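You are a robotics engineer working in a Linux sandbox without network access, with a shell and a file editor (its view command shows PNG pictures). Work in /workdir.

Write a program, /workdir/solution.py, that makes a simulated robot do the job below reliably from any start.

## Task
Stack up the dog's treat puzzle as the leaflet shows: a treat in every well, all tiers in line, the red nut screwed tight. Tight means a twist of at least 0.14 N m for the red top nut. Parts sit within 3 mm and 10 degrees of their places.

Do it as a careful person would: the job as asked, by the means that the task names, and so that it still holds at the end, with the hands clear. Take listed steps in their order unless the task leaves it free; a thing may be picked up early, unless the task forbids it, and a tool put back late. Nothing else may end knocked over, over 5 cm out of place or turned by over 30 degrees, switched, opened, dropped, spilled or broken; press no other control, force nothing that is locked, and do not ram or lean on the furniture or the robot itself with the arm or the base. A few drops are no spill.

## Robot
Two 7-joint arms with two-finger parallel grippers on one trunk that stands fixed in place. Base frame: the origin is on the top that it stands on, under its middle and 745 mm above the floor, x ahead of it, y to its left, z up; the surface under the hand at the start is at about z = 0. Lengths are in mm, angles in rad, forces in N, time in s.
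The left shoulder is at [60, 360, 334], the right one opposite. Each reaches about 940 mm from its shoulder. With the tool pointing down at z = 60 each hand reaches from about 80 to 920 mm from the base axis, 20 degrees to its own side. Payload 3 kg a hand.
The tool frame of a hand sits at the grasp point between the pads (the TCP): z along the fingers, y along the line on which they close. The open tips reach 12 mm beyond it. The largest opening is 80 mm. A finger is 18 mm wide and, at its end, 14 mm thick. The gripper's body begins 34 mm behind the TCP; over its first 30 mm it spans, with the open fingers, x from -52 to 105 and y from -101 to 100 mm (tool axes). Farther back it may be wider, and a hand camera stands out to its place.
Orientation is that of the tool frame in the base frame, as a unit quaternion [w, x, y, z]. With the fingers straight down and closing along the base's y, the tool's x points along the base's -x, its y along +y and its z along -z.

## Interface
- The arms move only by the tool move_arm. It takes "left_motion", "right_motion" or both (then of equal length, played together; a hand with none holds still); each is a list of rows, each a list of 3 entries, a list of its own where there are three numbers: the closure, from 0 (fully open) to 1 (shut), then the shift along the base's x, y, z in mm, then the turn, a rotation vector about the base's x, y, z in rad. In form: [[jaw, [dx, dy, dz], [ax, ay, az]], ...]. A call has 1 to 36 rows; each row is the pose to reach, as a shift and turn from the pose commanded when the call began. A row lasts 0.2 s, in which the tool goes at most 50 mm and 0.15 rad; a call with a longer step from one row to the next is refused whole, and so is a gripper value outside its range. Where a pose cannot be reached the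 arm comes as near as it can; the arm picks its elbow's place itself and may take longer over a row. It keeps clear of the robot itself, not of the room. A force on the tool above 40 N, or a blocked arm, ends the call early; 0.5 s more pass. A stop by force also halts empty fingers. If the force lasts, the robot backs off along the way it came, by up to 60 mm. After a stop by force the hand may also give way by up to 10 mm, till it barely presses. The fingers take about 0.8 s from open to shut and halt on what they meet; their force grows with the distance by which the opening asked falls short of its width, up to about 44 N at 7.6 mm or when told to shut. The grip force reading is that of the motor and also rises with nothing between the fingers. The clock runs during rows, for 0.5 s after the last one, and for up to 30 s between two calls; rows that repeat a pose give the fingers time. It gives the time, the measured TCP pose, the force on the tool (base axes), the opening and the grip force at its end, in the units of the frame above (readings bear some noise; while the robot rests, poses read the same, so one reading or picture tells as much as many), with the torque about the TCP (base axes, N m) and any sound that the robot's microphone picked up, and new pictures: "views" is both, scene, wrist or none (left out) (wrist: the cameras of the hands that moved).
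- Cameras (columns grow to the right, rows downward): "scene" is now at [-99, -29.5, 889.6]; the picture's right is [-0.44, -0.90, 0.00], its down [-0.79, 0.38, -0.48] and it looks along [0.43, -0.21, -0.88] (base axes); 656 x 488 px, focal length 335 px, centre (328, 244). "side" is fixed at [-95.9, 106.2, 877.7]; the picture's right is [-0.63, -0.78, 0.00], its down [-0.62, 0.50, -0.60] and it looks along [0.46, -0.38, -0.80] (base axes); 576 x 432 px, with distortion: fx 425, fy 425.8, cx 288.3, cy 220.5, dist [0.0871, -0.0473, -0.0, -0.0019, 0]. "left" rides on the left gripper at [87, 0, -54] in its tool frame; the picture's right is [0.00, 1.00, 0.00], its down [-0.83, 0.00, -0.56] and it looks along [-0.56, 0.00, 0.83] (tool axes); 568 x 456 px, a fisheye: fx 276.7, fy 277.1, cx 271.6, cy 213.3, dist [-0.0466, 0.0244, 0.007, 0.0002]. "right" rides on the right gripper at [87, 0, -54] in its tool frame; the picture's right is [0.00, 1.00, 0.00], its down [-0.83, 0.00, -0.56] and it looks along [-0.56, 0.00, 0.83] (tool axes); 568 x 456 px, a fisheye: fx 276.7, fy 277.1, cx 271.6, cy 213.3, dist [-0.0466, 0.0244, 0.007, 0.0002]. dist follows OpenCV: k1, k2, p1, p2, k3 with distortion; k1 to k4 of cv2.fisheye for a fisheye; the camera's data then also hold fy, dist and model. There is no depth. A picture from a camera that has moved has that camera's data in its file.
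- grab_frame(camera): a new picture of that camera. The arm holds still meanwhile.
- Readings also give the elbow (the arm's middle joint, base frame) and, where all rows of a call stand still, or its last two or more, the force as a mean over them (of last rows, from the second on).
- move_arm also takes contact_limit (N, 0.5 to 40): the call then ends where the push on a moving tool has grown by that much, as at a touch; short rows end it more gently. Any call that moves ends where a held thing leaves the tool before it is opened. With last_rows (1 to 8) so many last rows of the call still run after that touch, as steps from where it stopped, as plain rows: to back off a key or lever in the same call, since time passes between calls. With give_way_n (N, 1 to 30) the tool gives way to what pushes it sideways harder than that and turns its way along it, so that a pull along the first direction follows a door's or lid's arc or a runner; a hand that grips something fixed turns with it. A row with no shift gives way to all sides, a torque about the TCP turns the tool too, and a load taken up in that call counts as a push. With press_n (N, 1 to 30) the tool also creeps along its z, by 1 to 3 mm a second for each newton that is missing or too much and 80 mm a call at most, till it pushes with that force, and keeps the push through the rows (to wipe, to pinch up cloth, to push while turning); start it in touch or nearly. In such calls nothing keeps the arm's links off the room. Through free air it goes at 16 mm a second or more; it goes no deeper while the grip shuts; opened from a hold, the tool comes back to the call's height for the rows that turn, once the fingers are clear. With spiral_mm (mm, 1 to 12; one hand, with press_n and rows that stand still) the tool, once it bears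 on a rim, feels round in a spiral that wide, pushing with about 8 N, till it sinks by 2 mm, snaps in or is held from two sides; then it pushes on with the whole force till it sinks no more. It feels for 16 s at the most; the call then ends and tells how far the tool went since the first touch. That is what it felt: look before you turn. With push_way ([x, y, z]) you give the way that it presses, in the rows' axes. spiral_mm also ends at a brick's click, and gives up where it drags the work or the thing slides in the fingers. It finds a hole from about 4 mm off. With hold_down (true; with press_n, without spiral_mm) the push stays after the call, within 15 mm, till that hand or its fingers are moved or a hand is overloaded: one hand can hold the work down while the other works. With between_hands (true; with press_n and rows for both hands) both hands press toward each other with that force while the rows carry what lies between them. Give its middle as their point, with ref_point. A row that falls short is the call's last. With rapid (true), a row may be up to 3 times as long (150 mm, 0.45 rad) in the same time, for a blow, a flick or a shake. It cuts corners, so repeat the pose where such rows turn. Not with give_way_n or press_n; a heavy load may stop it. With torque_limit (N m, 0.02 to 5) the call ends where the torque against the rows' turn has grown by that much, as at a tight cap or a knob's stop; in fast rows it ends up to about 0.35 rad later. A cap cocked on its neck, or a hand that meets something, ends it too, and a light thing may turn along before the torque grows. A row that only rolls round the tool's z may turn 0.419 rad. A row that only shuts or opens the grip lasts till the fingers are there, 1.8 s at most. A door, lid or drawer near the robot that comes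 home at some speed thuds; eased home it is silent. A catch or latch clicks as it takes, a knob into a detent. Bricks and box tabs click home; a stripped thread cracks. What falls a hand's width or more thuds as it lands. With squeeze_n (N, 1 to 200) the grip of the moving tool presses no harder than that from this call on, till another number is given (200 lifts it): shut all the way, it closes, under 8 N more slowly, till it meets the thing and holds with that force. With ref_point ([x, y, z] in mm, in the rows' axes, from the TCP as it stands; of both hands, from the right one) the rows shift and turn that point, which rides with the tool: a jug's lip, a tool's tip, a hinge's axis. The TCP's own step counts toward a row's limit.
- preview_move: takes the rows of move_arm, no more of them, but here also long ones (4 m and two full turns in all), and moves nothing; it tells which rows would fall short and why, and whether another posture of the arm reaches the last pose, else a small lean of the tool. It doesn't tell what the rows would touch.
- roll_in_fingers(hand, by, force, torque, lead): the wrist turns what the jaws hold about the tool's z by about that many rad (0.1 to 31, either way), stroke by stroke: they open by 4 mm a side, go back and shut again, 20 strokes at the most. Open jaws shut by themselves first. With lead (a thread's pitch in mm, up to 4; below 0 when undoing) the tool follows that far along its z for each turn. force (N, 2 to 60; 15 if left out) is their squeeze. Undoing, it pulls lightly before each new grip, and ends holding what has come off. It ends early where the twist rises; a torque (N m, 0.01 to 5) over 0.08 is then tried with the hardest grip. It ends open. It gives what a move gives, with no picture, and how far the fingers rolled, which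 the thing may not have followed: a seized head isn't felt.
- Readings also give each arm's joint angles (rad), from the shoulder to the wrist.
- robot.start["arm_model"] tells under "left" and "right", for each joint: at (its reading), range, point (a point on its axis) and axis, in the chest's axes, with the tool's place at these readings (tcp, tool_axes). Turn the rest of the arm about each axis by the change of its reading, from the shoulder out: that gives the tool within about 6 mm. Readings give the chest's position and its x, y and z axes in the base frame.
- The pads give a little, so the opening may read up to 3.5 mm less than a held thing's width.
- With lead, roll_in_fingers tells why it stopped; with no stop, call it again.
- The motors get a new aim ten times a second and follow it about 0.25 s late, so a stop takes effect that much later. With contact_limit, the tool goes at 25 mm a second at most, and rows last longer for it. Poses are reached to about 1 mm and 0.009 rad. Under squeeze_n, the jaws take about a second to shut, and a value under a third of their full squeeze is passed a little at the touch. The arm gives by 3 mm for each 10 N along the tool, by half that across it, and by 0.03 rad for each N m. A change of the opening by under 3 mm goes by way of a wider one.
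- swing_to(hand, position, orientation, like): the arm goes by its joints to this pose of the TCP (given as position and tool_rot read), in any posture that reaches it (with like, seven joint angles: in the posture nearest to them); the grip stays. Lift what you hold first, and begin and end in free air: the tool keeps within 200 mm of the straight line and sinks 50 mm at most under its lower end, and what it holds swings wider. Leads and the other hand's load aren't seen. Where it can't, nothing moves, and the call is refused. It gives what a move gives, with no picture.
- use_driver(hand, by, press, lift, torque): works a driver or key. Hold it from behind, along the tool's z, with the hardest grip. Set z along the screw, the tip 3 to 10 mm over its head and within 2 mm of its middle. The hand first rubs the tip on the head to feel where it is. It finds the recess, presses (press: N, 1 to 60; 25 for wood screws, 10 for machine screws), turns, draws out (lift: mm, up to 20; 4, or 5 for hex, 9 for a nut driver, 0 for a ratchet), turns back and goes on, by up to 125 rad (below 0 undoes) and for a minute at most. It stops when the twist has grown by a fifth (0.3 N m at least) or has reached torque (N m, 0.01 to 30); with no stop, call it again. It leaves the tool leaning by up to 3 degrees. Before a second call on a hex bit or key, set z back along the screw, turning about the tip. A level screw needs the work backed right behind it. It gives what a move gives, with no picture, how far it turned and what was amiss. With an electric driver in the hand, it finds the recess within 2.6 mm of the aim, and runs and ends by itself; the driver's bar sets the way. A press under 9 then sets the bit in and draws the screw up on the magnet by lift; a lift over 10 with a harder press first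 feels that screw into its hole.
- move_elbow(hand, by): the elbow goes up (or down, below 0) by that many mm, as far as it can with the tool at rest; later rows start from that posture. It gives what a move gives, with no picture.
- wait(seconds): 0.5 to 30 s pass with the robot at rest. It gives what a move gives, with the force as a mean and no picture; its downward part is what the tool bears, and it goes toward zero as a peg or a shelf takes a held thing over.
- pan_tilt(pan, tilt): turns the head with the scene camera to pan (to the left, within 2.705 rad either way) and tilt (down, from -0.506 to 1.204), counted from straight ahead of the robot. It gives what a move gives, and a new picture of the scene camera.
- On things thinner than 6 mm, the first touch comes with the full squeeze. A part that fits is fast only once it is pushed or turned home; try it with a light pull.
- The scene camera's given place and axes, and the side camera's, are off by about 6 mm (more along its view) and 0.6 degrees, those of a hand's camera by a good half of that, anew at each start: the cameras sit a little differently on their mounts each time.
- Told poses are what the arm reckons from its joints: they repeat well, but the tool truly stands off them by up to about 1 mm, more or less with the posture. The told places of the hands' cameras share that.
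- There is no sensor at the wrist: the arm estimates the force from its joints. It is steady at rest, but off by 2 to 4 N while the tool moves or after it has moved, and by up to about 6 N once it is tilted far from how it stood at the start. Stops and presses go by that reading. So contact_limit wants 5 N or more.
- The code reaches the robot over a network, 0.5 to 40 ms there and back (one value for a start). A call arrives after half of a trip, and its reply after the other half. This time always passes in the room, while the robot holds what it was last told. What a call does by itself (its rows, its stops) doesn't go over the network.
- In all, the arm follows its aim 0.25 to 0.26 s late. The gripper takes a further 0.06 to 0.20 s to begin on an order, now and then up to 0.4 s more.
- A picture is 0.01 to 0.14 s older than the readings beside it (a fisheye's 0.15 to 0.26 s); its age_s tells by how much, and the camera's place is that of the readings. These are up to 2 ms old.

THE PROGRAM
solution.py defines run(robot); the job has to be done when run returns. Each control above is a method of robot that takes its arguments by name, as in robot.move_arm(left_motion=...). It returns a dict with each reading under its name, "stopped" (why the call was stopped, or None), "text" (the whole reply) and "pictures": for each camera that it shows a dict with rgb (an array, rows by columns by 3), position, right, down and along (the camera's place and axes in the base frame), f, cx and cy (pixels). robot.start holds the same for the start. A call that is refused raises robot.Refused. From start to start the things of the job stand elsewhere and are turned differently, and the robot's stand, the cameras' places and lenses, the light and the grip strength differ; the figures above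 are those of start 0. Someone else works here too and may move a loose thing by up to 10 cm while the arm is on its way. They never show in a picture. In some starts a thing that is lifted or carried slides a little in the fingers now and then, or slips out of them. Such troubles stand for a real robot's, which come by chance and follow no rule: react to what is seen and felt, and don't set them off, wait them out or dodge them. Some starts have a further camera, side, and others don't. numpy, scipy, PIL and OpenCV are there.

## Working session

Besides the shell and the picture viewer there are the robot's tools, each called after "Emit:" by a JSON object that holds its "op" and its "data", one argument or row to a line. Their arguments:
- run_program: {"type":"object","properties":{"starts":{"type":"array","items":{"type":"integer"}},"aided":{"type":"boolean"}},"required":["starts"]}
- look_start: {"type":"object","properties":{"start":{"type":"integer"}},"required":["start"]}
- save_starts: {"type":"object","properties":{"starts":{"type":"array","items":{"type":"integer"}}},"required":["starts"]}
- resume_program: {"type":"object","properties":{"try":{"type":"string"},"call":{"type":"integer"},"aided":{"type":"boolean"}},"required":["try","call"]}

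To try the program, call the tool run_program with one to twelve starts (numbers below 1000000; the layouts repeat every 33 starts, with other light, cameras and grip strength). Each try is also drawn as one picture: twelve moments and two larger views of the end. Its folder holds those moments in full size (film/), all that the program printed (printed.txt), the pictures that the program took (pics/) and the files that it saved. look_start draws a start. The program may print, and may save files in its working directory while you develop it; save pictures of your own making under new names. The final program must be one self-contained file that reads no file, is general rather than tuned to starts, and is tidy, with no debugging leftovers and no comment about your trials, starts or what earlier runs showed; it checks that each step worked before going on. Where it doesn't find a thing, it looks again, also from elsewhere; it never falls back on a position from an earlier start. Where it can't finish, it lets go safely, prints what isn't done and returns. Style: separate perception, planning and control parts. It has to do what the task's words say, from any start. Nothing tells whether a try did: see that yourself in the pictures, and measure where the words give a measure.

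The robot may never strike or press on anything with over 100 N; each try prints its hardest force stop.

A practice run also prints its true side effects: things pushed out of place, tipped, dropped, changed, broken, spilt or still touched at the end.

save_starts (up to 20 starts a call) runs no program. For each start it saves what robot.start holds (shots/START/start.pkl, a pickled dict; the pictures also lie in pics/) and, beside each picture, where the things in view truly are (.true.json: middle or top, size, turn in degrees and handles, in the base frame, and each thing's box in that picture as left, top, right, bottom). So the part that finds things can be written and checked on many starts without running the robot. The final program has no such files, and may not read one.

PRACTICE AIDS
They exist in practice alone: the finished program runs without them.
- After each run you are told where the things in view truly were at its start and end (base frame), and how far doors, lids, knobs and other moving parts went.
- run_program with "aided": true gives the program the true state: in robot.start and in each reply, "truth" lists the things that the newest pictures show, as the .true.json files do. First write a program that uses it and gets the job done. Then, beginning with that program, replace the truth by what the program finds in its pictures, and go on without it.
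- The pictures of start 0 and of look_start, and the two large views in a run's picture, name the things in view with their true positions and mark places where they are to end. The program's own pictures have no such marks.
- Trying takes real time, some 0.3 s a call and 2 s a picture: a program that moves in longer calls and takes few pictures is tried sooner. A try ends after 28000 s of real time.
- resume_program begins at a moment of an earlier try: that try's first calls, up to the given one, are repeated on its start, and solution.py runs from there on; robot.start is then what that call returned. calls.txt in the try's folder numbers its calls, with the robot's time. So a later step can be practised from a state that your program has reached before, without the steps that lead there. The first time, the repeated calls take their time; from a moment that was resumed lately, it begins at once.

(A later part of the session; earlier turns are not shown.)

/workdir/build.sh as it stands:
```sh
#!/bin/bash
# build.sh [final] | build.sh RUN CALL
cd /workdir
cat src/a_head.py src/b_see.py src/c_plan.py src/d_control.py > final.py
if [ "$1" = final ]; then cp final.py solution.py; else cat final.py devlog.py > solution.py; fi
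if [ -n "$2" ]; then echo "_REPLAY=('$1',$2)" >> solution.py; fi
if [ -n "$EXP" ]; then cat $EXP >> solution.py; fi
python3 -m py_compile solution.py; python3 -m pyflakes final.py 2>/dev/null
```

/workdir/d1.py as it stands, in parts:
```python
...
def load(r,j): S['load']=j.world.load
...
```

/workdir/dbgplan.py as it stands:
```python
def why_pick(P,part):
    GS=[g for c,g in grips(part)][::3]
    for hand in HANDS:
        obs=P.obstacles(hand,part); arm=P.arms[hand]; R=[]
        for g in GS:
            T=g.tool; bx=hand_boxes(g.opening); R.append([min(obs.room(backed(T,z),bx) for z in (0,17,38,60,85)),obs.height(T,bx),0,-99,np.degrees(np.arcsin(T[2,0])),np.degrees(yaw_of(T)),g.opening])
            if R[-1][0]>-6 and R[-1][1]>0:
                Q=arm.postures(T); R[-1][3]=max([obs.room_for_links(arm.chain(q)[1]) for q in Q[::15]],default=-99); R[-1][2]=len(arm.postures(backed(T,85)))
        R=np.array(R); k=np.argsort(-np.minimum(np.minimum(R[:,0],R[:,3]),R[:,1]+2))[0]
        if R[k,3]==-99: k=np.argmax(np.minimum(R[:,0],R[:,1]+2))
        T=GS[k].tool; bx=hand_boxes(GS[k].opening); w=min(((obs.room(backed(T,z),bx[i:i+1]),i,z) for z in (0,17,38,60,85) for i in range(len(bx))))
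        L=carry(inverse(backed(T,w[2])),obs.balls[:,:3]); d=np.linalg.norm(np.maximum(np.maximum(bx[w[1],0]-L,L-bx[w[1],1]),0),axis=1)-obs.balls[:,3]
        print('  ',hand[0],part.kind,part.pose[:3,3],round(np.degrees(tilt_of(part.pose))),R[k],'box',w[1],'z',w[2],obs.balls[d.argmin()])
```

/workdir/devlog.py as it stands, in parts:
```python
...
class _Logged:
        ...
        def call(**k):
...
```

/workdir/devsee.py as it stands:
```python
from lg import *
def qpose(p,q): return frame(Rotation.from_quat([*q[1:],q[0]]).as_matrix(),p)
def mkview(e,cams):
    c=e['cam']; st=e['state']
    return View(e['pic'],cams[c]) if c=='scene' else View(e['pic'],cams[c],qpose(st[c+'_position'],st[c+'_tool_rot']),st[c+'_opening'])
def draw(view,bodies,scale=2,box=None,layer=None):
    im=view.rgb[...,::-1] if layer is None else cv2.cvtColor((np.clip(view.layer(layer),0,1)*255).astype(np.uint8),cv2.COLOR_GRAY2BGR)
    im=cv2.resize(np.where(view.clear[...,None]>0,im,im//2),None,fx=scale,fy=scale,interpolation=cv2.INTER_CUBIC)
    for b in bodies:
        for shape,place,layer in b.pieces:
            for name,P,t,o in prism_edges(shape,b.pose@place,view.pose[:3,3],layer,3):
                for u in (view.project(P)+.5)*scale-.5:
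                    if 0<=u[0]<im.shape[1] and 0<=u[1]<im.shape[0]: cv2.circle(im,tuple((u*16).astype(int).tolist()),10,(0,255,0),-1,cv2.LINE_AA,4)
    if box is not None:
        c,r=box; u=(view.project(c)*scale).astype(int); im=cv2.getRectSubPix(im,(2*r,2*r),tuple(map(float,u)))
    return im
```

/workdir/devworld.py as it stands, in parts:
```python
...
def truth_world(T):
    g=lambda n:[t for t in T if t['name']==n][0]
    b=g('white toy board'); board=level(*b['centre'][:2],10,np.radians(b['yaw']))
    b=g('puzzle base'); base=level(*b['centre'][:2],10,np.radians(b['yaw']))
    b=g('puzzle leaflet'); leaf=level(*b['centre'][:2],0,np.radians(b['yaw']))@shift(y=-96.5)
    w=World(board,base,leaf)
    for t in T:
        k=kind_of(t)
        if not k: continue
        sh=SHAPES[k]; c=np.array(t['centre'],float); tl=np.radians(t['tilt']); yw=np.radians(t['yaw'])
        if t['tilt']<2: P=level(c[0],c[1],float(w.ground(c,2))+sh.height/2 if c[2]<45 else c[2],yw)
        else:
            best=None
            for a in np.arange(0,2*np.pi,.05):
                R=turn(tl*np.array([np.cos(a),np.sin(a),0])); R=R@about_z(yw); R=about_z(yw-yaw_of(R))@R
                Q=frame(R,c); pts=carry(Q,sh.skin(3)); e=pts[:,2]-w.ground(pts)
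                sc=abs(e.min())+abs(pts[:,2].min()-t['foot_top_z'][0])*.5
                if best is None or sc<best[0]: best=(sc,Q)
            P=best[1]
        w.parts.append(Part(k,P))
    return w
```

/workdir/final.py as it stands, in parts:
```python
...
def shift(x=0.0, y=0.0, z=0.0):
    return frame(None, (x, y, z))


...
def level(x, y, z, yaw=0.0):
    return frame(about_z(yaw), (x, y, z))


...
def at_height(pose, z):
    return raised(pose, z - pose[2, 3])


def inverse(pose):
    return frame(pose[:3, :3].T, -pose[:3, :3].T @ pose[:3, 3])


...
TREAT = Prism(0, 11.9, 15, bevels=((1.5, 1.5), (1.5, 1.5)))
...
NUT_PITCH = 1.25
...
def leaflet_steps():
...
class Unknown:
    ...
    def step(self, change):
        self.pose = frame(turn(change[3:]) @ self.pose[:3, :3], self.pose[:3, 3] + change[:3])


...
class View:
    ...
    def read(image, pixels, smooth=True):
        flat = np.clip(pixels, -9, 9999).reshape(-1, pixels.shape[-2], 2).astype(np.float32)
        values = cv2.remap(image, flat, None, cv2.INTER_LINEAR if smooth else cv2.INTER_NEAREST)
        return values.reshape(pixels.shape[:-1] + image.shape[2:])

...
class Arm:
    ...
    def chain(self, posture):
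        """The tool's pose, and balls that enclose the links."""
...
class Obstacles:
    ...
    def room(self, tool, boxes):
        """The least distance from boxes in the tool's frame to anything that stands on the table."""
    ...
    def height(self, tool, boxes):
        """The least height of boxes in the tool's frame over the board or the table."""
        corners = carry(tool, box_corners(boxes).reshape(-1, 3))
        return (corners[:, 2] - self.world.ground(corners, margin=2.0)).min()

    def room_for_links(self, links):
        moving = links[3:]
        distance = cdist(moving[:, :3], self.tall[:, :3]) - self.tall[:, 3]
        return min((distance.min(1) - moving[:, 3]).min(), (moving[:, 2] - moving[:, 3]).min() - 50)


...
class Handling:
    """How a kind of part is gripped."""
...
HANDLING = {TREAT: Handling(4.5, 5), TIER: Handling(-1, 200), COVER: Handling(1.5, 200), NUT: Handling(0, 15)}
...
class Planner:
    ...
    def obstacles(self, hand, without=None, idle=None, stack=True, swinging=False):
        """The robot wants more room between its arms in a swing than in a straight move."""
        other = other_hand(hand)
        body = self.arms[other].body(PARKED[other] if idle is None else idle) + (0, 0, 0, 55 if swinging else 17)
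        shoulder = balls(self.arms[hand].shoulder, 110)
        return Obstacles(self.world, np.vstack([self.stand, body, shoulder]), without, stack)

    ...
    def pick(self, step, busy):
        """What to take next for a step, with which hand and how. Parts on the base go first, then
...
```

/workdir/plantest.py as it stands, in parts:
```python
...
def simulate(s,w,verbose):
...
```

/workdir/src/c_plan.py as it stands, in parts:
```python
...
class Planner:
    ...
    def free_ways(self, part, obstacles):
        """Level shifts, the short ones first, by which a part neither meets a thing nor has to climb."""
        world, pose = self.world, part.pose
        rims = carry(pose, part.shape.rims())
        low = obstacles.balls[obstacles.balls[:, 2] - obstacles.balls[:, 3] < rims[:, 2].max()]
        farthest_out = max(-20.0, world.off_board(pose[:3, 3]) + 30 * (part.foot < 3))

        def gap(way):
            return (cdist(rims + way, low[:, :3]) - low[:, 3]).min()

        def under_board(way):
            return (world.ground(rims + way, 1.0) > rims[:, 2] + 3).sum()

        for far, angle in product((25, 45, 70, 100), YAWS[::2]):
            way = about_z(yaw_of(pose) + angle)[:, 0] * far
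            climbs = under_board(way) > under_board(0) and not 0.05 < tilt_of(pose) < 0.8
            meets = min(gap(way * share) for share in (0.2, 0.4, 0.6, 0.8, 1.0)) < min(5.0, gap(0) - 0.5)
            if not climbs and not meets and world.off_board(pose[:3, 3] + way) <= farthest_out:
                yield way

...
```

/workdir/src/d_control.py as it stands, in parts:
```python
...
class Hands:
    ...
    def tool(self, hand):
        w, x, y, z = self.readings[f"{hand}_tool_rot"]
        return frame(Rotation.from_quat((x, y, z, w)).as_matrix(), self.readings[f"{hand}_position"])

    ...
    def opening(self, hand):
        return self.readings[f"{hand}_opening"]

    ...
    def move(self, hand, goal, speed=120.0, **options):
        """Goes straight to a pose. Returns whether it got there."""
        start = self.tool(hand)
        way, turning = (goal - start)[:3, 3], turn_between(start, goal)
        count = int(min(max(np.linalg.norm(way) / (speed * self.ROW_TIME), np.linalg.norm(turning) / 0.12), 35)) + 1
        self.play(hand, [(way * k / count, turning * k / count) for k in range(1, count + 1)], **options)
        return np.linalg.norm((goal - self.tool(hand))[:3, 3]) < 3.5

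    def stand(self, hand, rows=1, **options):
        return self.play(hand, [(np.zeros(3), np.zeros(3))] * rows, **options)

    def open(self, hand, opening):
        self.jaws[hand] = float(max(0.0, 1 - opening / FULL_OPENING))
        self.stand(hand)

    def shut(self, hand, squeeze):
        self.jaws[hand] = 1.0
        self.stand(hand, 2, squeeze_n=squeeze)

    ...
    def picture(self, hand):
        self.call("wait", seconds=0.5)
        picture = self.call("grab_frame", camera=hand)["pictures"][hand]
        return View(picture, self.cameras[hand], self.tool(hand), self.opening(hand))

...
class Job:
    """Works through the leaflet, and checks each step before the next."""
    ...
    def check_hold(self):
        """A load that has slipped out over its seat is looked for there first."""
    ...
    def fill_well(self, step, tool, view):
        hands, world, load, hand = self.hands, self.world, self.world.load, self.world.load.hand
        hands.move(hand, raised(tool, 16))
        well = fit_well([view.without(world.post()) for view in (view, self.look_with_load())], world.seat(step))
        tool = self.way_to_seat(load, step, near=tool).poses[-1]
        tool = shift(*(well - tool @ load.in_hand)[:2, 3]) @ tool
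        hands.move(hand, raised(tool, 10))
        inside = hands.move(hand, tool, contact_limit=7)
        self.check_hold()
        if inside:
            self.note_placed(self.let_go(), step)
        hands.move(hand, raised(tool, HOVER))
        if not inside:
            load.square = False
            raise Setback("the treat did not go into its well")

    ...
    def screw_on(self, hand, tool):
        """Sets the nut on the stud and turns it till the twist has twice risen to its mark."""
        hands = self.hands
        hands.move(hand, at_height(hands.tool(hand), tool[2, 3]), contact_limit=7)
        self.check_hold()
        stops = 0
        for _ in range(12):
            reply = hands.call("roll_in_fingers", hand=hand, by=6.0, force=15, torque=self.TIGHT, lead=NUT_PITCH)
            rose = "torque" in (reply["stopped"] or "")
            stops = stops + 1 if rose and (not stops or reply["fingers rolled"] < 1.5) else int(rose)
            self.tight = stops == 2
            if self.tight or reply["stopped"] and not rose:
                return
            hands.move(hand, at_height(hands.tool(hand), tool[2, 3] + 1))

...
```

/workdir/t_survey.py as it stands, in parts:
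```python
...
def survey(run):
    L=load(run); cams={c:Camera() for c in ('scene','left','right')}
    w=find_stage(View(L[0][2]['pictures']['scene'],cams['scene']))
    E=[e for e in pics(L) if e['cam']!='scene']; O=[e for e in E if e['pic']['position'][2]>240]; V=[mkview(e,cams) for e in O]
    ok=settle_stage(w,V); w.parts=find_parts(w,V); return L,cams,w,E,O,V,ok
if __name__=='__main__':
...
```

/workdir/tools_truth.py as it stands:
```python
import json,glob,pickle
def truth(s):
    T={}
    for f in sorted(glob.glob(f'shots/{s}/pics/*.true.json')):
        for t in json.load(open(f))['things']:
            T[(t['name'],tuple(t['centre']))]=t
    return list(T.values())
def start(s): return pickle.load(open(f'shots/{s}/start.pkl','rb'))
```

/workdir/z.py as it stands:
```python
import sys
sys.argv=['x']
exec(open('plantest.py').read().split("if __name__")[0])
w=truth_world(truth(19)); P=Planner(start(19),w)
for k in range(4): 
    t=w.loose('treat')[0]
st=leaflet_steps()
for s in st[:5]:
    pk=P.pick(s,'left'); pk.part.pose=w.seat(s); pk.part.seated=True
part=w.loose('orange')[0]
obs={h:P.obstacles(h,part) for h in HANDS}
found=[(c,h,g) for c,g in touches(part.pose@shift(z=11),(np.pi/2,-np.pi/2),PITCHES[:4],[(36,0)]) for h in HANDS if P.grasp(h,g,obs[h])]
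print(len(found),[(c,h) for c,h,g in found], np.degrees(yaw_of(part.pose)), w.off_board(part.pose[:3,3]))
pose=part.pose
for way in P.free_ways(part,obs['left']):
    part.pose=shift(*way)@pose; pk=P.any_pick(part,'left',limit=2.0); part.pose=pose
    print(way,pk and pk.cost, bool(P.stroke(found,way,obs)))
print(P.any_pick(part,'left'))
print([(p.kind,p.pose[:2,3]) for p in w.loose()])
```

```bash
cd /workdir && python3 - <<'E'
import pickle,numpy as np
L=pickle.load(open('runs/020_start19/log.pkl','rb'))
for i in range(157,193):
    n,k,o=L[i]
    if n in('wait','grab_frame'): continue
    h=k.get('hand') or [x for x in k if 'motion' in x][0].split('_')[0]
    print(i,n,h,{a:(np.round(b,2) if a in('position','like') else b) for a,b in k.items() if 'motion' not in a and a not in('hand','orientation')}, o if isinstance(o,tuple) else (o[h+'_position'],o['stopped'] and o['stopped'][:60]))
E
sed -i 's/for far, angle in product((25, 45, 70, 100), YAWS\[::2\]):/for far, angle in product((25, 45, 70, 100), YAWS):/; s/way = about_z(yaw_of(pose) + angle)\[:, 0\] \* far/way = about_z(yaw_of(world.board) + angle)[:, 0] * far/' src/c_plan.py; OMP_NUM_THREADS=1 python3 z.py
```

```text
158 move_arm left {} ([368.9, -179.9, 164.8], None)
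159 swing_to left {'position': array([ 302.33, -274.29,  150.51]), 'like': array([0.87, 0.56, 0.32, 1.9 , 0.6 , 0.48, 1.65])} ([301.9, -274.3, 150.6], None)
160 move_arm left {} ([232.9, -274.6, 110.7], None)
161 move_arm left {} ([232.9, -274.2, 110.8], None)
164 move_arm left {} ([213.3, -305.9, 45.0], None)
165 move_arm left {'contact_limit': 6} ([210.0, -311.7, 36.0], None)
166 move_arm left {'press_n': 8} ([209.7, -312.6, 35.8], None)
167 move_arm left {'press_n': 8} ([243.9, -373.3, 35.8], None)
168 move_arm left {} ([265.1, -336.8, 106.3], None)
171 move_arm left {} ([334.9, -337.2, 236.0], None)
172 swing_to left {'position': array([572.86, -99.87, 649.48]), 'like': array([0.52, 0.34, 0.23, 0.93, 0.14, 1.45, 1.26])} ([572.7, -100.5, 648.6], None)
173 swing_to left {'position': array([ 354.32, -393.95,  234.8 ]), 'like': array([ 1.04,  1.19,  0.5 ,  0.5 , -0.4 ,  1.46,  0.72])} ([353.8, -394.5, 234.1], None)
174 move_arm left {} ([334.8, -393.6, 198.4], None)
175 move_arm left {} ([383.9, -343.6, 197.6], None)
176 swing_to left {'position': array([ 314.41, -333.84,  181.64]), 'like': array([ 0.81,  1.  ,  0.62,  1.05, -0.29,  1.37, -2.38])} ([314.2, -334.2, 181.6], None)
177 move_arm left {} ([276.4, -371.3, 119.2], None)
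178 move_arm left {} ([325.5, -321.6, 198.7], None)
179 swing_to left {'position': array([ 188.76, -106.45,  955.63]), 'like': array([ 0.3 , -0.23,  0.91,  0.98, -0.37,  1.27, -1.04])} ([189.3, -106.8, 956.0], None)
180 swing_to left {'position': array([255.32,  81.12, 415.18]), 'like': array([ 0.96, -0.7 ,  0.  ,  2.5 ,  0.  ,  1.34,  0.  ])} ([255.1, 81.1, 414.6], None)
181 swing_to right {'position': array([ 280.87, -400.64,   90.64]), 'like': array([-0.19, -0.09, -0.08,  2.93,  0.18,  0.81,  0.12])} ([280.6, -400.2, 90.6], None)
182 move_arm right {} ([280.6, -400.4, 90.7], None)
185 move_arm right {} ([256.0, -386.1, 38.9], None)
188 move_arm right {'contact_limit': 9.0} ([246.4, -379.3, 17.8], None)
189 move_arm right {'squeeze_n': 200} ([246.3, -379.3, 17.9], None)
192 move_arm right {} ([281.4, -400.9, 92.5], None)
1 [(np.float64(1.5707963267948966), 'left')] 149.0 45.11121907579292
[ 18. -18.   0.] None True
[ 32. -32.   0.] 10.63052132371258 True
[ 22. -39.   0.] 9.002886860283436 False
[ 49. -49.   0.] 10.235148657493278 True
[ 71. -71.   0.] 9.444476387705011 True
[ 50. -87.   0.] 8.979356600346094 False
None
[('orange', array([ 209., -315.])), ('purple', array([305.,  38.])), ('yellow', array([ 552., -304.])), ('treat', array([443., -76.])), ('treat', array([ 586., -501.])), ('treat', array([ 409., -501.])), ('treat', array([139., -86.])), ('red', array([ 527., -210.]))]
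```

```bash
cd /workdir && python3 - <<'E'
import pickle,numpy as np
L=pickle.load(open('runs/020_start19/log.pkl','rb'))
for i in (173,174,176,177):
    n,k,o=L[i]
    print(i,k.get('left_motion',[0])[-1],o['left_position'],o['left_joint angles'],o['left_elbow'],o['right_joint angles']); print([l for l in o['text'].split('\n') if not l.startswith(('left_','right_','chest','head','clock'))])
E
cat > z.py <<'E'
import sys
sys.argv=['x']
exec(open('plantest.py').read().split("if __name__")[0])
w=truth_world(truth(2)); P=Planner(start(2),w)
print(np.array(start(2)['arm_model']['left']['range']).T*100)
R=P.route
def route(hand,a,b,boxes,*k):
    r=R(hand,a,b,boxes,*k)
    if r is None:
        arm=P.arms[hand]; print(hand,a*100,b*100)
        for q in (a,b):
            T,links=arm.chain(q)
            for sw in (False,True):
                o=P.obstacles(hand,swinging=sw); print('  ',T[:3,3],T[:3,0]*10,T[:3,2]*10,o.room(T,boxes),o.height(T,boxes),o.room_for_links(links))
    return r
P.route=route
import builtins
Planner=lambda *a:P
simulate(2,w,False)
E
OMP_NUM_THREADS=1 python3 z.py
```

```text
173 0 [353.8, -394.5, 234.1] [1.094, 1.189, 0.333, 0.463, -0.25, 1.463, 0.695] [184.1, 61.0, 379.9] [-1.152, -0.351, -0.044, 2.349, -0.017, 1.143, -0.782]
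[]
174 [0.55, [-69.47734948972271, 0.5463350381479017, -129.30169140890087], [-0.0012042915629320605, -0.00033614761271741627, -0.0017322460773524586]] [334.8, -393.6, 198.4] [0.946, 1.091, 0.576, 0.824, -0.463, 1.279, 0.815] [206.1, 79.8, 418.8] [-1.152, -0.351, -0.044, 2.349, -0.017, 1.143, -0.782]
['left hand out of reach, approached as far as the arm can: row 2 (row 2: the arm would meet the other arm; short by 17.0 mm and 0.0 rad)', "left joints allow a turn about the tool's z of: [4.538, -0.349]"]
176 0 [314.2, -334.2, 181.6] [0.799, 1.005, 0.651, 1.052, -0.319, 1.37, -2.372] [234.1, 109.1, 448.1] [-1.152, -0.351, -0.044, 2.349, -0.017, 1.143, -0.784]
[]
177 [0.55, [-48.78699204051492, -48.64489348133867, -79.9607928237871], [0.00036046145891545166, 0.0025433844315040544, 0.0009095783235474965]] [276.4, -371.3, 119.2] [0.757, 1.548, 1.491, 0.782, -1.236, 1.609, -2.157] [232.9, 82.9, 335.0] [-1.15, -0.349, -0.044, 2.347, -0.017, 1.143, -0.782]
['left hand out of reach, approached as far as the arm can: row 3 (row 3: the arm would meet the other arm; short by 24.0 mm and 0.0 rad)', "left joints allow a turn about the tool's z of: [1.396, -0.349]"]
[[-286. -173. -286.   10. -286.  -58. -365.]
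 [ 286.  173.  286.  304.  286.  312.  208.]]
right [ 44. -35.  -2. 288.  13.  86.  32.] [178.  47. -26. 217. -53. 105. -54.]
   [ 322. -228.  171.] [-10.  -0.   3.] [ -3.   0. -10.] 33.66657361422633 146.80692528892126 41.99999999999997
   [ 322. -228.  171.] [-10.  -0.   3.] [ -3.   0. -10.] 33.66657361422633 146.80692528892126 41.99999999999997
   [168.  96.  83.] [ 6. -5.  7.] [ 5. -4. -7.] 10.403623648166398 67.67255540643919 19.804663484478397
   [168.  96.  83.] [ 6. -5.  7.] [ 5. -4. -7.] 10.403623648166398 67.67255540643919 -18.195336515521603
right [178.  47. -26. 217. -53. 105. -54.] [  33.   32.    7.  238.   16.   78. -287.]
   [168.  96.  83.] [ 6. -5.  7.] [ 5. -4. -7.] 10.403623648166398 55.833247563465186 19.804663484478397
   [168.  96.  83.] [ 6. -5.  7.] [ 5. -4. -7.] 10.403623648166398 55.833247563465186 -18.195336515521603
   [ 454. -174.   76.] [ 9.  0. -3.] [-3.  0. -9.] 28.943140794053253 40.064598616616145 42.00000000000003
   [ 454. -174.   76.] [ 9.  0. -3.] [-3.  0. -9.] 28.943140794053253 40.064598616616145 42.00000000000003
2 13s NOROUTE-pick[ 322. -228.  171.][168.  96.  83.] [relay treat [216.  57.] t90 r p42 r0 c1.7 o40 > r p-20 r0 c0.1] NOROUTE-lay[168.  96.  83.][ 454. -174.   76.] R R
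```

```bash
cd /workdir && sed -i 's/w.parts=find_parts(w,V)/find_parts(w,V)/' t_survey.py && export OMP_NUM_THREADS=1; (timeout 560 python3 t_survey.py '[0::2]' > p0.txt 2>&1 & timeout 560 python3 t_survey.py '[1::2]' > p1.txt 2>&1; wait); cat p0.txt p1.txt | cut -c1-260
```

```text
start26 6 True board [1.2 0.2] -0.3 base [1.2 0.3] -0.3 leaf [ 7.1 -0.2] 0.1 mounts [ 1.2 -0.8 -3.1] [-3.3 -3.6 -2.5] 9s
    tea 1.7, ora 2.7, pur 2.4, yel 2.3, tre 2.2 t90>90, tre 2.4, tre 2.2, tre 2.6, tre 2.6 t90>90, tre 3.4, tre 2.0, tre 1.3, red 3.2 t25>24
start1 6 True board [-0.3 -0.7] 0.4 base [ 0.  -0.9] 0.5 leaf [3.7 2.2] 0.5 mounts [ 3.2  2.3 -5.4] [0.  1.  0.2] 10s
    tea 3.2 t8>9, ora 3.2, pur 2.9 t5>5, yel 1.6, tre 0.9, tre 0.8, tre 3.1, tre 2.2, tre 3.1, tre 0.6, tre 1.2, tre 0.8, red 2.3 t24>22
start20 6 True board [-0.5 -0.4] 0.1 base [-0.4 -0.1] 0.1 leaf [4.8 1.4] 0.1 mounts [ 4.5 -2.  -0.7] [2.4 1.  4.7] 8s
    tea 1.7, ora 1.9, pur 2.6, yel 0.7, tre 3.5, tre 0.6, tre 1.2, tre 7.5 t90>0, tre 1.3, tre 1.1, tre 3.3 t33>26, tre 2.2, red 1.6
start22 6 True board [-1.1 -0.2] 0.2 base [-0.6 -0.6] 0.2 leaf [2.9 3. ] 0.2 mounts [-0.4  2.3 -5. ] [-1.2  7.   0. ] 9s
    tea 2.2 t8>8, ora 3.3 t13>13, pur 2.4, yel 0.3, tre 1.2, tre 1.6, tre 3.3, tre 2.5, tre 2.5, tre 0.2, tre 1.3, tre 0.6, red 2.1 t25>22
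start3 6 True board [-1.   1.4] 0.1 base [-0.4  0.6] 0.1 leaf [3.4 3.3] -0.4 mounts [ 0.5 -1.8 -3.4] [-0.2 -2.5 -5.6] 9s
    tea 2.3 t6>6, ora 2.6, pur 2.8 t7>8, yel 0.8, tre 1.0, tre 1.2, tre 2.4, tre 1.5, tre 3.8 t33>25, tre 1.3, tre 1.3, tre 1.2 t30>24, red 2.6
start6 5 True board [ 0.9 -0.8] 0.4 base [0.4 0.2] 0.5 leaf [4.8 2.6] 0.7 mounts [ 0.   0.6 -8.1] [2.5 2.6 8.7] 9s
    tea 4.0, ora 2.8, pur 3.8, yel 2.2, tre 2.3, tre 1.6, tre 1.2, tre 3.5 t39>38, tre 1.1, tre 3.9 t30>26, tre 4.9 t0>24, tre 2.7, red 1.7
start5 6 True board [-0.9 -1.3] 0.2 base [-0.3 -1.2] 0.2 leaf [3.  1.2] 0.2 mounts [ 3.9  2.3 -4.5] [-2.5  2.   2.3] 10s
    tea 2.4 t6>6, ora 0.7, pur 2.3 t10>10, yel 3.3 t7>7, tre 2.7, tre 2.4 t90>90, tre 2.9, tre 1.7, tre 2.3, tre 2.4, tre 2.0, tre 1.9 t90>90, red 0.6
start16 6 True board [-0.5 -0.8] 0.3 base [-0.4 -0.3] 0.3 leaf [3.4 2.5] 0.4 mounts [  1.9  -1.3 -10.8] [-0.5  2.4  0.8] 9s
    tea 2.3, ora 2.1, pur 3.0, yel 0.9, tre 1.2, tre 2.6 t33>35, tre 1.5, tre 0.8, tre 1.6, tre 0.9 t90>90, tre 3.0, tre 0.6, red 2.2
start21 6 True board [-0.6 -0.6] 0.2 base [ 0.2 -1.2] 0.2 leaf [3.2 1.5] 0.3 mounts [-0.6  1.4 -6.5] [-1.1  0.7 -3.4] 8s
    tea 2.8 t7>8, ora 0.9, pur 1.5, yel 3.3, tre 2.5, tre 2.3, tre 2.1, tre 0.7, tre 0.8, tre 3.0, tre 1.8 t37>35, tre 0.9, red 0.8
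start29 6 True board [ 0.1 -0.6] 0.2 base [0.2 0.1] 0.2 leaf [5.2 1.5] 0.3 mounts [ 0.8  0.  -3.4] [ 0.7  2.2 -4.6] 7s
    tea 1.4, ora 2.1, pur 3.5, yel 1.3, tre 1.4, tre 2.3, tre 1.6, tre 1.3 t90>90, tre 1.3, tre 2.3, tre 3.2, tre 1.1, red 1.9
start32 6 True board [-0.4  0.6] 0.1 base [0.4 0.4] 0.2 leaf [4.3 2.4] 0.1 mounts [ 1.   2.7 -9.6] [-0.4  1.5 -2. ] 9s
    tea 1.8, ora 0.9 t4>4, pur 1.8, yel 1.5, tre 1.2, tre 1.8, tre 1.7, tre 1.9 t39>38, tre 1.7, tre 2.0, tre 1.8, tre 0.5 t90>90, red 1.6
start9 6 True board [-0.3 -0.8] 0.5 base [ 0.4 -1. ] 0.4 leaf [4.4 1.8] 0.5 mounts [ 0.6  0.3 -6.6] [4.1 2.5 0.5] 9s
    tea 4.9 t8>10, ora 1.7, pur 2.7, yel 2.0, tre 2.4, tre 1.4, tre 2.9, tre 2.5, tre 1.9 t90>90, tre 1.4, tre 2.9, tre 3.4, red 3.3
```

```bash
cd /workdir && python3 - <<'E'
from tools_truth import start
for s in (1,3,4,5,7,31): print(s,start(s)['right_position'],start(s)['left_position'])
E
cat > exp1.py <<'E'

def _EXP(r):
    key=round(r.start['right_position'][0]); G=globals()
    which=_KEYS[key]; print('experiment',which)
    S=leaflet_steps(); I=Job.__init__
    f=lambda v:'['+' '.join(f'{x:.1f}' for x in v)+']'
    def steps(l):
        def init(s,robot): I(s,robot); s.steps=l
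        Job.__init__=init
    def truth(j,name):
        j.hands.picture(j.busy); t=[t for t in r.truth if name in t['name']]
        return [(x['centre'],x['tilt'],x['yaw'],x['foot_top_z']) for x in t][:1]
    def slip(j):
        h=j.world.load.hand; j.hands.open(h,j.hands.opening(h)+12); j.hands.stand(h,3); j.hands.shut(h,20); print('   (slip injected)'); j.check_hold()
    if which=='nudge':
        steps(S[:5]); offs=[(4,0),(0,4),(-3,-3),(3,-3)]; F=Job.fill_well; W=G['fit_well']
        def fill(s,step,tool,view):
            o=offs.pop(0) if offs else (0,0); G['fit_well']=lambda v,seat:W(v,seat)@shift(*o)
            try: F(s,step,tool,view)
            finally: G['fit_well']=W
            if len(offs)==1: HANDLING[TREAT]=Handling(4.5,200); print('hard squeeze from now')
        Job.fill_well=fill
    if which=='slab':
        steps([S[2],S[5],S[8]]); n=[0]; SD=Job.slide_down; T=Job.take; P=Job.put_on_post
        def slide(s,hand,tool):
            SD(s,hand,tool); n[0]+=1
            if n[0]==1:
                b=s.world.base; s.hands.move(hand,b@level(0,0,1,0.22)@inverse(b)@s.hands.tool(hand)); print('   (twist injected)')
        def take(s,pick):
            T(s,pick)
            if pick.part.kind=='orange' and s.world.load and 'o' not in n: n.append('o'); slip(s)
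        def put(s,step,top,tool):
            if step.kind=='purple' and 'p' not in n: n.append('p'); slip(s)
            P(s,step,top,tool)
        Job.slide_down,Job.take,Job.put_on_post=slide,take,put
    if which=='drop':
        steps(S[:5]); n=[]; F=Job.fill_well; T=Job.take
        def fill(s,step,tool,view):
            k=len(s.steps)
            if k not in n and k in (5,2,1):
                n.append(k); s.hands.move(s.busy,shift(*{5:(0,0,20),2:(9,5,12),1:(0,16,30)}[k])@tool); slip(s)
            F(s,step,tool,view)
        def take(s,pick):
            T(s,pick)
            if len(s.steps)==4 and s.world.load and 4 not in n: n.append(4); slip(s)
        Job.fill_well,Job.take=fill,take
    if which=='nut':
        steps([S[-1]])
        def screw(s,hand,tool):
            hands=s.hands; print('seat tool',f(tool[:3,3]),truth(s,'nut'))
            hands.move(hand,at_height(hands.tool(hand),tool[2,3]),contact_limit=7); print('contact',f(hands.tool(hand)[:3,3]),truth(s,'nut'))
            hands.stand(hand,3,press_n=6,spiral_mm=4); print('spiral',f(hands.tool(hand)[:3,3]),truth(s,'nut'))
            for k in range(14):
                o=hands.call("roll_in_fingers",hand=hand,by=6.0 if k else 2.0,force=15,torque=0.16,lead=NUT_PITCH)
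                print('roll',o['fingers rolled'],o['strokes'],f(hands.tool(hand)[:3,3]),truth(s,'nut'))
                hands.move(hand,at_height(hands.tool(hand),tool[2,3]+1))
                if o['stopped']: break
            for tq in (0.16,0.22,0.22,0.3,0.3,0.45,0.7,1.1,1.8):
                o=hands.call("roll_in_fingers",hand=hand,by=2.0,force=15,torque=tq,lead=NUT_PITCH)
                print('tq',tq,o['fingers rolled'],o['strokes'],o.get('sound'),f(hands.tool(hand)[:3,3]),truth(s,'nut'))
                if o.get('sound'): break
            s.tight=True; s.mends=9
        Job.screw_on=screw
E
python3 - <<'E'
from tools_truth import start
K={round(start(s)['right_position'][0]):n for s,n in ((1,'nudge'),(3,'slab'),(4,'drop'),(5,'nut'))}
assert len(K)==4
open('exp1.py','a').write(f'_KEYS={K}\n')
E
EXP=exp1.py ./build.sh
```

```text
1 [371.7, -559.2, 270.8] [477.8, -81.7, 364.5]
3 [426.9, -391.3, 355.0] [484.7, -7.8, 331.4]
4 [330.9, -484.6, 274.2] [533.3, -34.0, 290.5]
5 [370.3, -486.0, 313.6] [518.9, -94.1, 352.9]
7 [367.6, -526.0, 316.7] [550.2, -85.3, 333.5]
31 [373.0, -450.0, 265.0] [544.6, -91.8, 293.7]
```

Emit:
{"op": "run_program", "data": {
  "starts": [1,3,4,5],
  "aided": true
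}}

```text
start 1: the program ran to its end; ended at 354 s after 236 calls; force stops 0; side effects: none; picture: runs/021_start1/film.png
truly, at the start (base frame, mm): teal puzzle tier middle [663.0, -447.0, 16.0], turned 63.0 degrees; orange puzzle tier middle [269.0, 38.0, 21.0], turned -57.0 degrees; purple puzzle tier middle [151.0, 25.0, 17.0], turned -43.0 degrees; yellow puzzle cover middle [522.0, -352.0, 17.0], turned 47.0 degrees; round dog treat middle [480.0, -264.0, 18.0], turned 22.0 degrees; round dog treat middle [371.0, -129.0, 18.0], turned -120.0 degrees; round dog treat middle [185.0, -272.0, 8.0], turned -134.0 degrees; round dog treat middle [663.0, -327.0, 18.0], turned -25.0 degrees; round dog treat middle [99.0, -214.0, 8.0], turned -37.0 degrees; round dog treat middle [499.0, -217.0, 18.0], turned -54.0 degrees; round dog treat middle [474.0, -93.0, 18.0], turned 172.0 degrees; round dog treat middle [511.0, -156.0, 18.0], turned 143.0 degrees; red top nut middle [403.0, -460.0, 18.0], turned 133.0 degrees; puzzle leaflet middle [661.0, -90.0, 133.0], turned -46.0 degrees; puzzle base middle [357.0, -265.0, 74.0], turned -45.0 degrees; white toy board middle [400.0, -223.0, 5.0], turned -45.0 degrees
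truly, at the end (base frame, mm): teal puzzle tier middle [357.0, -265.0, 55.0], turned -45.0 degrees; orange puzzle tier middle [269.0, 38.0, 21.0], turned -57.0 degrees; purple puzzle tier middle [151.0, 25.0, 17.0], turned -43.0 degrees; yellow puzzle cover middle [522.0, -352.0, 17.0], turned 47.0 degrees; round dog treat middle [393.0, -302.0, 34.0], turned -83.0 degrees; round dog treat middle [319.0, -228.0, 34.0], turned 53.0 degrees; round dog treat middle [319.0, -227.0, 56.0], turned -139.0 degrees; round dog treat middle [663.0, -327.0, 18.0], turned -25.0 degrees; round dog treat middle [99.0, -214.0, 8.0], turned -37.0 degrees; round dog treat middle [395.0, -302.0, 56.0], turned 127.0 degrees; round dog treat middle [474.0, -93.0, 18.0], turned 172.0 degrees; round dog treat middle [511.0, -156.0, 18.0], turned 143.0 degrees; red top nut middle [403.0, -460.0, 18.0], turned 133.0 degrees
experiment nudge
32 t60 survey 13 parts; mounts [2.5 3.8 -4.8] [0.1 -0.3 0.2]
42 t90 take treat l [479.0 -265.3 18.0] tilt 0  
66 t121   check treat False 2v [3.1 -0.3] true off [-1.4 -0.7 0.5] tilt 0
68 t122   check treat True 1v [1.6 0.6] true off [-1.4 -0.7 0.5] tilt 0
78 t139 take treat l [370.2 -131.0 17.9] tilt 0  
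102 t167   check treat False 2v [0.5 3.5] true off [-0.0 -0.7 0.5] tilt 0
104 t168   check treat True 1v [0.7 0.6] true off [-0.0 -0.7 0.5] tilt 0
115 t186 take teal r [663.6 -446.5 18.1] tilt 7  
124 t201   check teal True 1v [0.7 -0.4 1.4 0.2] true off [-0.0 0.0 0.0] tilt 0 yaw 0
135 t219 take treat l [497.4 -218.6 17.9] tilt 0  
hard squeeze from now
159 t253   check treat False 2v [-3.1 -2.8] true off [0.0 0.7 0.5] tilt 0
161 t254   check treat True 1v [-0.0 -0.9] true off [0.0 0.7 0.5] tilt 0
172 t268 take treat l [184.3 -272.6 7.9] tilt 0  
Trying again: the treat is not between the fingers
   !177 swing_to stopped (left hand): the held thing left the tool; the commanded pose is now the measured one
Trying again: the treat is not in its well
208 t323 take treat l [240.6 -254.6 17.6] tilt 0  
233 t349   check treat False 2v [3.4 -3.4] true off [-0.7 0.0 0.5] tilt 0
235 t350   check treat True 1v [0.3 -0.1] true off [-0.7 0.0 0.5] tilt 0
The puzzle is stacked and its nut is tight.
real 708 s; cpu 23 calls 237

start 3: the program ran to its end; ended at 219 s after 135 calls; force stops 0; side effects: none; picture: runs/021_start3/film.png
truly, at the start (base frame, mm): teal puzzle tier middle [680.0, -409.0, 19.0], turned 121.0 degrees; orange puzzle tier middle [318.0, -71.0, 21.0], turned -135.0 degrees; purple puzzle tier middle [196.0, 50.0, 18.0], turned 3.0 degrees; yellow puzzle cover middle [552.0, -304.0, 17.0], turned -135.0 degrees; round dog treat middle [278.0, -381.0, 8.0], turned -44.0 degrees; round dog treat middle [501.0, -412.0, 18.0], turned 33.0 degrees; round dog treat middle [414.0, -95.0, 18.0], turned -175.0 degrees; round dog treat middle [464.0, -215.0, 18.0], turned 48.0 degrees; round dog treat middle [97.0, -72.0, 12.0], turned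 69.0 degrees; round dog treat middle [495.0, -182.0, 18.0], turned -107.0 degrees; round dog treat middle [449.0, -160.0, 18.0], turned 48.0 degrees; round dog treat middle [445.0, -505.0, 12.0], turned -30.0 degrees; red top nut middle [471.0, -112.0, 21.0], turned 139.0 degrees; puzzle leaflet middle [635.0, -63.0, 133.0], turned -45.0 degrees; puzzle base middle [357.0, -265.0, 74.0], turned -45.0 degrees; white toy board middle [400.0, -223.0, 5.0], turned -45.0 degrees
truly, at the end (base frame, mm): teal puzzle tier middle [357.0, -265.0, 55.0], turned 135.0 degrees; orange puzzle tier middle [358.0, -266.0, 77.0], turned -45.0 degrees; purple puzzle tier middle [357.0, -265.0, 99.0], turned 135.0 degrees; yellow puzzle cover middle [552.0, -304.0, 17.0], turned -135.0 degrees; round dog treat middle [278.0, -381.0, 8.0], turned -44.0 degrees; round dog treat middle [501.0, -412.0, 18.0], turned 33.0 degrees; round dog treat middle [414.0, -95.0, 18.0], turned -175.0 degrees; round dog treat middle [464.0, -215.0, 18.0], turned 48.0 degrees; round dog treat middle [97.0, -72.0, 12.0], turned 69.0 degrees; round dog treat middle [495.0, -182.0, 18.0], turned -107.0 degrees; round dog treat middle [449.0, -160.0, 18.0], turned 48.0 degrees; round dog treat middle [446.0, -505.0, 12.0], turned -30.0 degrees; red top nut middle [471.0, -112.0, 21.0], turned 139.0 degrees
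experiment slab
33 t54 survey 13 parts; mounts [0.1 -0.1 -3.5] [0.2 -4.2 -5.5]
39 t75 take teal r [681.3 -409.1 18.3] tilt 7 REPLAN 
49 t86 take teal r [738.1 -426.5 16.7] tilt 4  
   (twist injected)
75 t131   check teal False 3v [-0.3 -0.2 0.8 12.4] true off [-0.0 0.0 0.0] tilt 0 yaw 0
77 t132   check teal True 1v [0.3 -0.5 1.1 -0.1] true off [-0.0 0.0 0.0] tilt 0 yaw 0
88 t147 take orange l [316.1 -70.0 22.1] tilt 0  
   (slip injected)
Trying again: the orange tier is not between the fingers
105 t171 take orange l [315.6 -69.4 22.1] tilt 0  
114 t188   check orange True 1v [0.1 -0.3 1.3 0.2] true off [-0.0 0.0 0.0] tilt 0 yaw 0
124 t202 take purple l [195.3 50.5 19.1] tilt 8  
   (slip injected)
Trying again: the purple tier is not between the fingers
134 t216   check purple True 1v [0.3 0.1 1.1 0.1] true off [-0.0 0.0 0.0] tilt 0 yaw 0
The puzzle is stacked and its nut is tight.
real 433 s; cpu 24 calls 136

start 4: the program ran to its end; ended at 602 s after 445 calls; force stops 0; side effects: none; picture: runs/021_start4/film.png
truly, at the start (base frame, mm): teal puzzle tier middle [654.0, -460.0, 16.0], turned 27.0 degrees; orange puzzle tier middle [325.0, 11.0, 21.0], turned -37.0 degrees; purple puzzle tier middle [204.0, -55.0, 21.0], turned -141.0 degrees; yellow puzzle cover middle [552.0, -304.0, 17.0], turned -135.0 degrees; round dog treat middle [263.0, -354.0, 8.0], turned 90.0 degrees; round dog treat middle [166.0, -274.0, 8.0], turned 178.0 degrees; round dog treat middle [206.0, 80.0, 8.0], turned -4.0 degrees; round dog treat middle [378.0, -462.0, 8.0], turned -117.0 degrees; round dog treat middle [419.0, -186.0, 18.0], turned 114.0 degrees; round dog treat middle [537.0, -510.0, 18.0], turned -16.0 degrees; round dog treat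 middle [71.0, -170.0, 8.0], turned -38.0 degrees; round dog treat middle [500.0, -182.0, 18.0], turned -111.0 degrees; red top nut middle [386.0, -109.0, 21.0], turned 0.0 degrees; puzzle leaflet middle [629.0, -64.0, 133.0], turned -45.0 degrees; puzzle base middle [357.0, -265.0, 74.0], turned -45.0 degrees; white toy board middle [400.0, -223.0, 5.0], turned -45.0 degrees
truly, at the end (base frame, mm): teal puzzle tier middle [357.0, -265.0, 55.0], turned -45.0 degrees; orange puzzle tier middle [325.0, 11.0, 21.0], turned -37.0 degrees; purple puzzle tier middle [204.0, -55.0, 21.0], turned -141.0 degrees; yellow puzzle cover middle [552.0, -304.0, 17.0], turned -135.0 degrees; round dog treat middle [309.0, -117.0, 18.0], turned -110.0 degrees; round dog treat middle [166.0, -274.0, 8.0], turned 178.0 degrees; round dog treat middle [319.0, -227.0, 34.0], turned 51.0 degrees; round dog treat middle [378.0, -462.0, 8.0], turned -117.0 degrees; round dog treat middle [395.0, -301.0, 34.0], turned -66.0 degrees; round dog treat middle [537.0, -510.0, 18.0], turned -16.0 degrees; round dog treat middle [447.0, -175.0, 18.0], turned 81.0 degrees; round dog treat middle [398.0, -307.0, 60.0], turned 112.0 degrees; red top nut middle [386.0, -109.0, 21.0], turned 0.0 degrees
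experiment drop
32 t54 survey 13 parts; mounts [-0.4 2.3 -0.2] [1.3 -3.3 -4.6]
43 t82 take treat l [417.9 -185.6 17.9] tilt 0  
   (slip injected)
Trying again: the treat is not between the fingers
53 t96   check treat True 1v [1.1 -0.8] true off [-0.7 1.4 0.5] tilt 0
65 t113 take treat l [205.5 80.2 8.0] tilt 0  
   (slip injected)
Trying again: the treat is not between the fingers
82 t137 take treat l [215.0 59.8 7.9] tilt 0  
94 t149   check treat True 1v [0.8 0.1] true off [-0.7 0.0 0.5] tilt 0
105 t166 take teal r [653.4 -461.6 17.5] tilt 8  
114 t180   check teal True 1v [0.2 -0.5 0.8 0.2] true off [0.7 0.7 0.0] tilt 0 yaw 0
125 t196 take treat l [498.6 -181.4 17.8] tilt 0  
   (slip injected)
Trying again: the treat is not between the fingers
151 t229   check treat False 3v none true off [2.9 0.7 4.5] tilt 90
Trying again: the treat stands on its side in the well
172 t260 take treat l [71.4 -170.1 7.7] tilt 0  
Trying again: the treat did not go into its well
206 t304 take treat l [261.9 -353.6 7.6] tilt 0  
Trying again: the treat did not go into its well
239 t340 take treat l [220.7 -173.8 17.8] tilt 0  
Trying again: the treat did not go into its well
270 t381 take treat l [311.0 -121.1 17.7] tilt 0  
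Trying again: the treat did not go into its well
302 t422 take treat l [308.4 -117.7 17.8] tilt 0  
Trying again: the treat did not go into its well
334 t462 take treat l [307.3 -116.6 17.8] tilt 0  
Trying again: the treat needs another grip
360 t497 take treat l [306.9 -114.0 17.9] tilt 0  
Trying again: the treat did not go into its well
390 t531 take treat l [306.8 -119.3 17.8] tilt 0  
Trying again: the treat did not go into its well
422 t571 take treat l [309.2 -118.6 17.7] tilt 0  
Trying again: the treat did not go into its well
Giving up: no try succeeded
Not done: the treat is not in its place; the treat is not in its place
real 1341 s; cpu 52 calls 446

start 5: the program ran to its end; ended at 500 s after 117 calls; force stops 0; side effects: none; picture: runs/021_start5/film.png
truly, at the start (base frame, mm): teal puzzle tier middle [690.0, -411.0, 18.0], turned -28.0 degrees; orange puzzle tier middle [368.0, -69.0, 21.0], turned -62.0 degrees; purple puzzle tier middle [183.0, 36.0, 17.0], turned -150.0 degrees; yellow puzzle cover middle [473.0, -536.0, 15.0], turned 74.0 degrees; round dog treat middle [140.0, -107.0, 18.0], turned 162.0 degrees; round dog treat middle [383.0, -449.0, 12.0], turned 134.0 degrees; round dog treat middle [131.0, -251.0, 8.0], turned 117.0 degrees; round dog treat middle [485.0, -393.0, 18.0], turned 150.0 degrees; round dog treat middle [95.0, -165.0, 8.0], turned -112.0 degrees; round dog treat middle [216.0, -325.0, 8.0], turned -33.0 degrees; round dog treat middle [307.0, -393.0, 8.0], turned -45.0 degrees; round dog treat middle [624.0, -461.0, 12.0], turned -131.0 degrees; red top nut middle [510.0, -163.0, 21.0], turned -153.0 degrees; puzzle leaflet middle [629.0, -64.0, 133.0], turned -45.0 degrees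; puzzle base middle [357.0, -265.0, 74.0], turned -45.0 degrees; white toy board middle [400.0, -223.0, 5.0], turned -45.0 degrees
truly, at the end (base frame, mm): teal puzzle tier middle [690.0, -412.0, 18.0], turned -27.0 degrees; orange puzzle tier middle [368.0, -68.0, 21.0], turned -62.0 degrees; purple puzzle tier middle [183.0, 37.0, 17.0], turned -150.0 degrees; yellow puzzle cover middle [473.0, -537.0, 15.0], turned 75.0 degrees; round dog treat middle [140.0, -107.0, 18.0], turned 162.0 degrees; round dog treat middle [383.0, -449.0, 12.0], turned 134.0 degrees; round dog treat middle [131.0, -251.0, 8.0], turned 117.0 degrees; round dog treat middle [485.0, -393.0, 18.0], turned 150.0 degrees; round dog treat middle [95.0, -165.0, 8.0], turned -112.0 degrees; round dog treat middle [216.0, -325.0, 8.0], turned -33.0 degrees; round dog treat middle [307.0, -393.0, 8.0], turned -45.0 degrees; round dog treat middle [624.0, -461.0, 12.0], turned -131.0 degrees; red top nut middle [356.0, -264.0, 136.0], turned -34.0 degrees
[-2.4 1.2 2.3]
43 t85 take red l [509.3 -164.9 21.9] tilt 0  
seat tool [356.6 -265.9 144.1] [([357.0, -266.0, 164.0], 0, -33.0, [153.0, 175.0])]
contact [357.3 -265.6 152.8] [([357.0, -265.0, 144.0], 0, -32.0, [132.0, 155.0])]
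   !55 move_arm stopped in row 3 (left hand): it sank and bears again, or is held from two sides; the commanded pose is now th
spiral [357.3 -265.7 152.7] [([357.0, -265.0, 144.0], 0, -32.0, [133.0, 155.0])]
roll 2.007 3 [357.0 -265.2 152.6] [([357.0, -265.0, 143.0], 0, -146.0, [132.0, 155.0])]
roll 6.004 3 [357.0 -265.2 144.0] [([357.0, -265.0, 142.0], 0, -129.0, [131.0, 153.0])]
roll 6.004 3 [356.7 -265.1 143.5] [([357.0, -265.0, 141.0], 0, -111.0, [130.0, 152.0])]
roll 6.004 4 [357.0 -265.5 144.1] [([357.0, -265.0, 140.0], 0, -96.0, [129.0, 151.0])]
roll 6.004 4 [357.1 -264.9 144.7] [([357.0, -265.0, 139.0], 0, -80.0, [127.0, 150.0])]
roll 6.004 4 [355.7 -265.3 143.8] [([357.0, -265.0, 137.0], 0, -64.0, [126.0, 149.0])]
   !82 roll_in_fingers the twist at the wrist rose to the torque asked for
roll 4.747 4 [356.9 -264.6 145.2] [([357.0, -265.0, 136.0], 0, -24.0, [125.0, 148.0])]
   !86 roll_in_fingers the twist at the wrist rose to the torque asked for
tq 0.16 0.035 2 None [356.7 -264.5 144.8] [([357.0, -265.0, 136.0], 0, -27.0, [125.0, 148.0])]
   !89 roll_in_fingers the twist at the wrist rose to the torque asked for
tq 0.22 0.035 2 None [356.5 -264.8 144.2] [([357.0, -265.0, 136.0], 0, -32.0, [125.0, 148.0])]
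   !92 roll_in_fingers the twist at the wrist rose to the torque asked for
tq 0.22 0.035 2 None [356.5 -264.8 143.9] [([357.0, -265.0, 136.0], 0, -33.0, [125.0, 148.0])]
   !95 roll_in_fingers the twist at the wrist rose to the torque asked for
tq 0.3 0.017 2 None [356.6 -264.9 143.9] [([357.0, -265.0, 136.0], 0, -33.0, [125.0, 148.0])]
   !98 roll_in_fingers the twist at the wrist rose to the torque asked for
tq 0.3 0.017 2 None [356.8 -265.3 143.7] [([357.0, -265.0, 136.0], 0, -33.0, [125.0, 148.0])]
tq 0.45 2.007 3 None [357.8 -264.7 144.1] [([357.0, -265.0, 136.0], 0, -33.0, [125.0, 148.0])]
tq 0.7 2.007 2 None [356.7 -264.6 144.3] [([357.0, -265.0, 136.0], 0, -33.0, [125.0, 148.0])]
tq 1.1 2.007 2 None [357.1 -264.3 144.4] [([357.0, -265.0, 136.0], 0, -33.0, [125.0, 148.0])]
tq 1.8 2.007 2 None [356.5 -266.0 144.6] [([356.0, -264.0, 136.0], 0, -34.0, [125.0, 148.0])]
116 t494   check red True 1v [0.2 0.8 3.4 -0.0] true off [0.0 0.0 0.8] tilt 0
The puzzle is stacked and its nut is tight.
real 1076 s; cpu 17 calls 118
```

```bash
cd /workdir && cat > sl.py <<'E'
import pickle,numpy as np,sys
L=pickle.load(open(f'runs/{sys.argv[1]}/log.pkl','rb')); h='left'
for i in range(int(sys.argv[2]),min(len(L),int(sys.argv[3]))):
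    n,k,o=L[i]
    if n=='wait' and k['seconds']<1: continue
    h=k.get('hand') or k.get('camera') or ([x.split('_')[0] for x in k if 'motion' in x]+[h])[0]
    print(i,n[:5],h[0],*[f'{a}={b}' for a,b in k.items() if 'motion' not in a and a not in('hand','orientation','position','like','camera')], *(o if isinstance(o,tuple) else (f"t{o['clock']}",o[h+'_position'],o[h+'_opening'],o[h+'_gripper_force'],o[h+'_wrist_force'],(o['stopped'] or '')[:70],o.get('sound') or '',*[l[:150] for l in (o.get('text') or '').split('\n') if 'out of reach' in l])))
E
python3 sl.py 021_start1 168 192; ls runs/021_start1/pics | tail -32 | grep png | tr '\n' ' '; cat mont.py
```

```text
188_left.png 194_left.png 197_left.png 205_left.png 209_left.png 212_left.png 218_left.png 227_left.png 233_left.png 236_left.png 244_left.png 247_left.png 253_left.png 256_left.png 260_left.png 268_left.png import cv2,sys,numpy as np
def mont(ims,out,cols=3,scale=1):
    ims=[cv2.resize(i,None,fx=scale,fy=scale,interpolation=cv2.INTER_CUBIC if scale>1 else cv2.INTER_AREA) if scale!=1 else i for i in ims]
    h=max(i.shape[0] for i in ims); w=max(i.shape[1] for i in ims)
    rows=(len(ims)+cols-1)//cols; M=np.zeros((rows*h,cols*w,3),np.uint8)
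    for k,i in enumerate(ims): M[k//cols*h:k//cols*h+i.shape[0],k%cols*w:k%cols*w+i.shape[1]]=i
    cv2.imwrite(out,M)
if __name__=='__main__':
    mont([cv2.imread(f) for f in sys.argv[4:]],sys.argv[1],int(sys.argv[2]),float(sys.argv[3]))Traceback (most recent call last):
  File "/workdir/sl.py", line 7, in <module>
    print(i,n[:5],h[0],*[f'{a}={b}' for a,b in k.items() if 'motion' not in a and a not in('hand','orientation','position','like','camera')], *(o if isinstance(o,tuple) else (f"t{o['clock']}",o[h+'_position'],o[h+'_opening'],o[h+'_gripper_force'],o[h+'_wrist_force'],(o['stopped'] or '')[:70],o.get('sound') or '',*[l[:150] for l in (o.get('text') or '').split('\n') if 'out of reach' in l])))
                                                                                                                                                                                   ~^^^^^^^^^
KeyError: 'clock'
```

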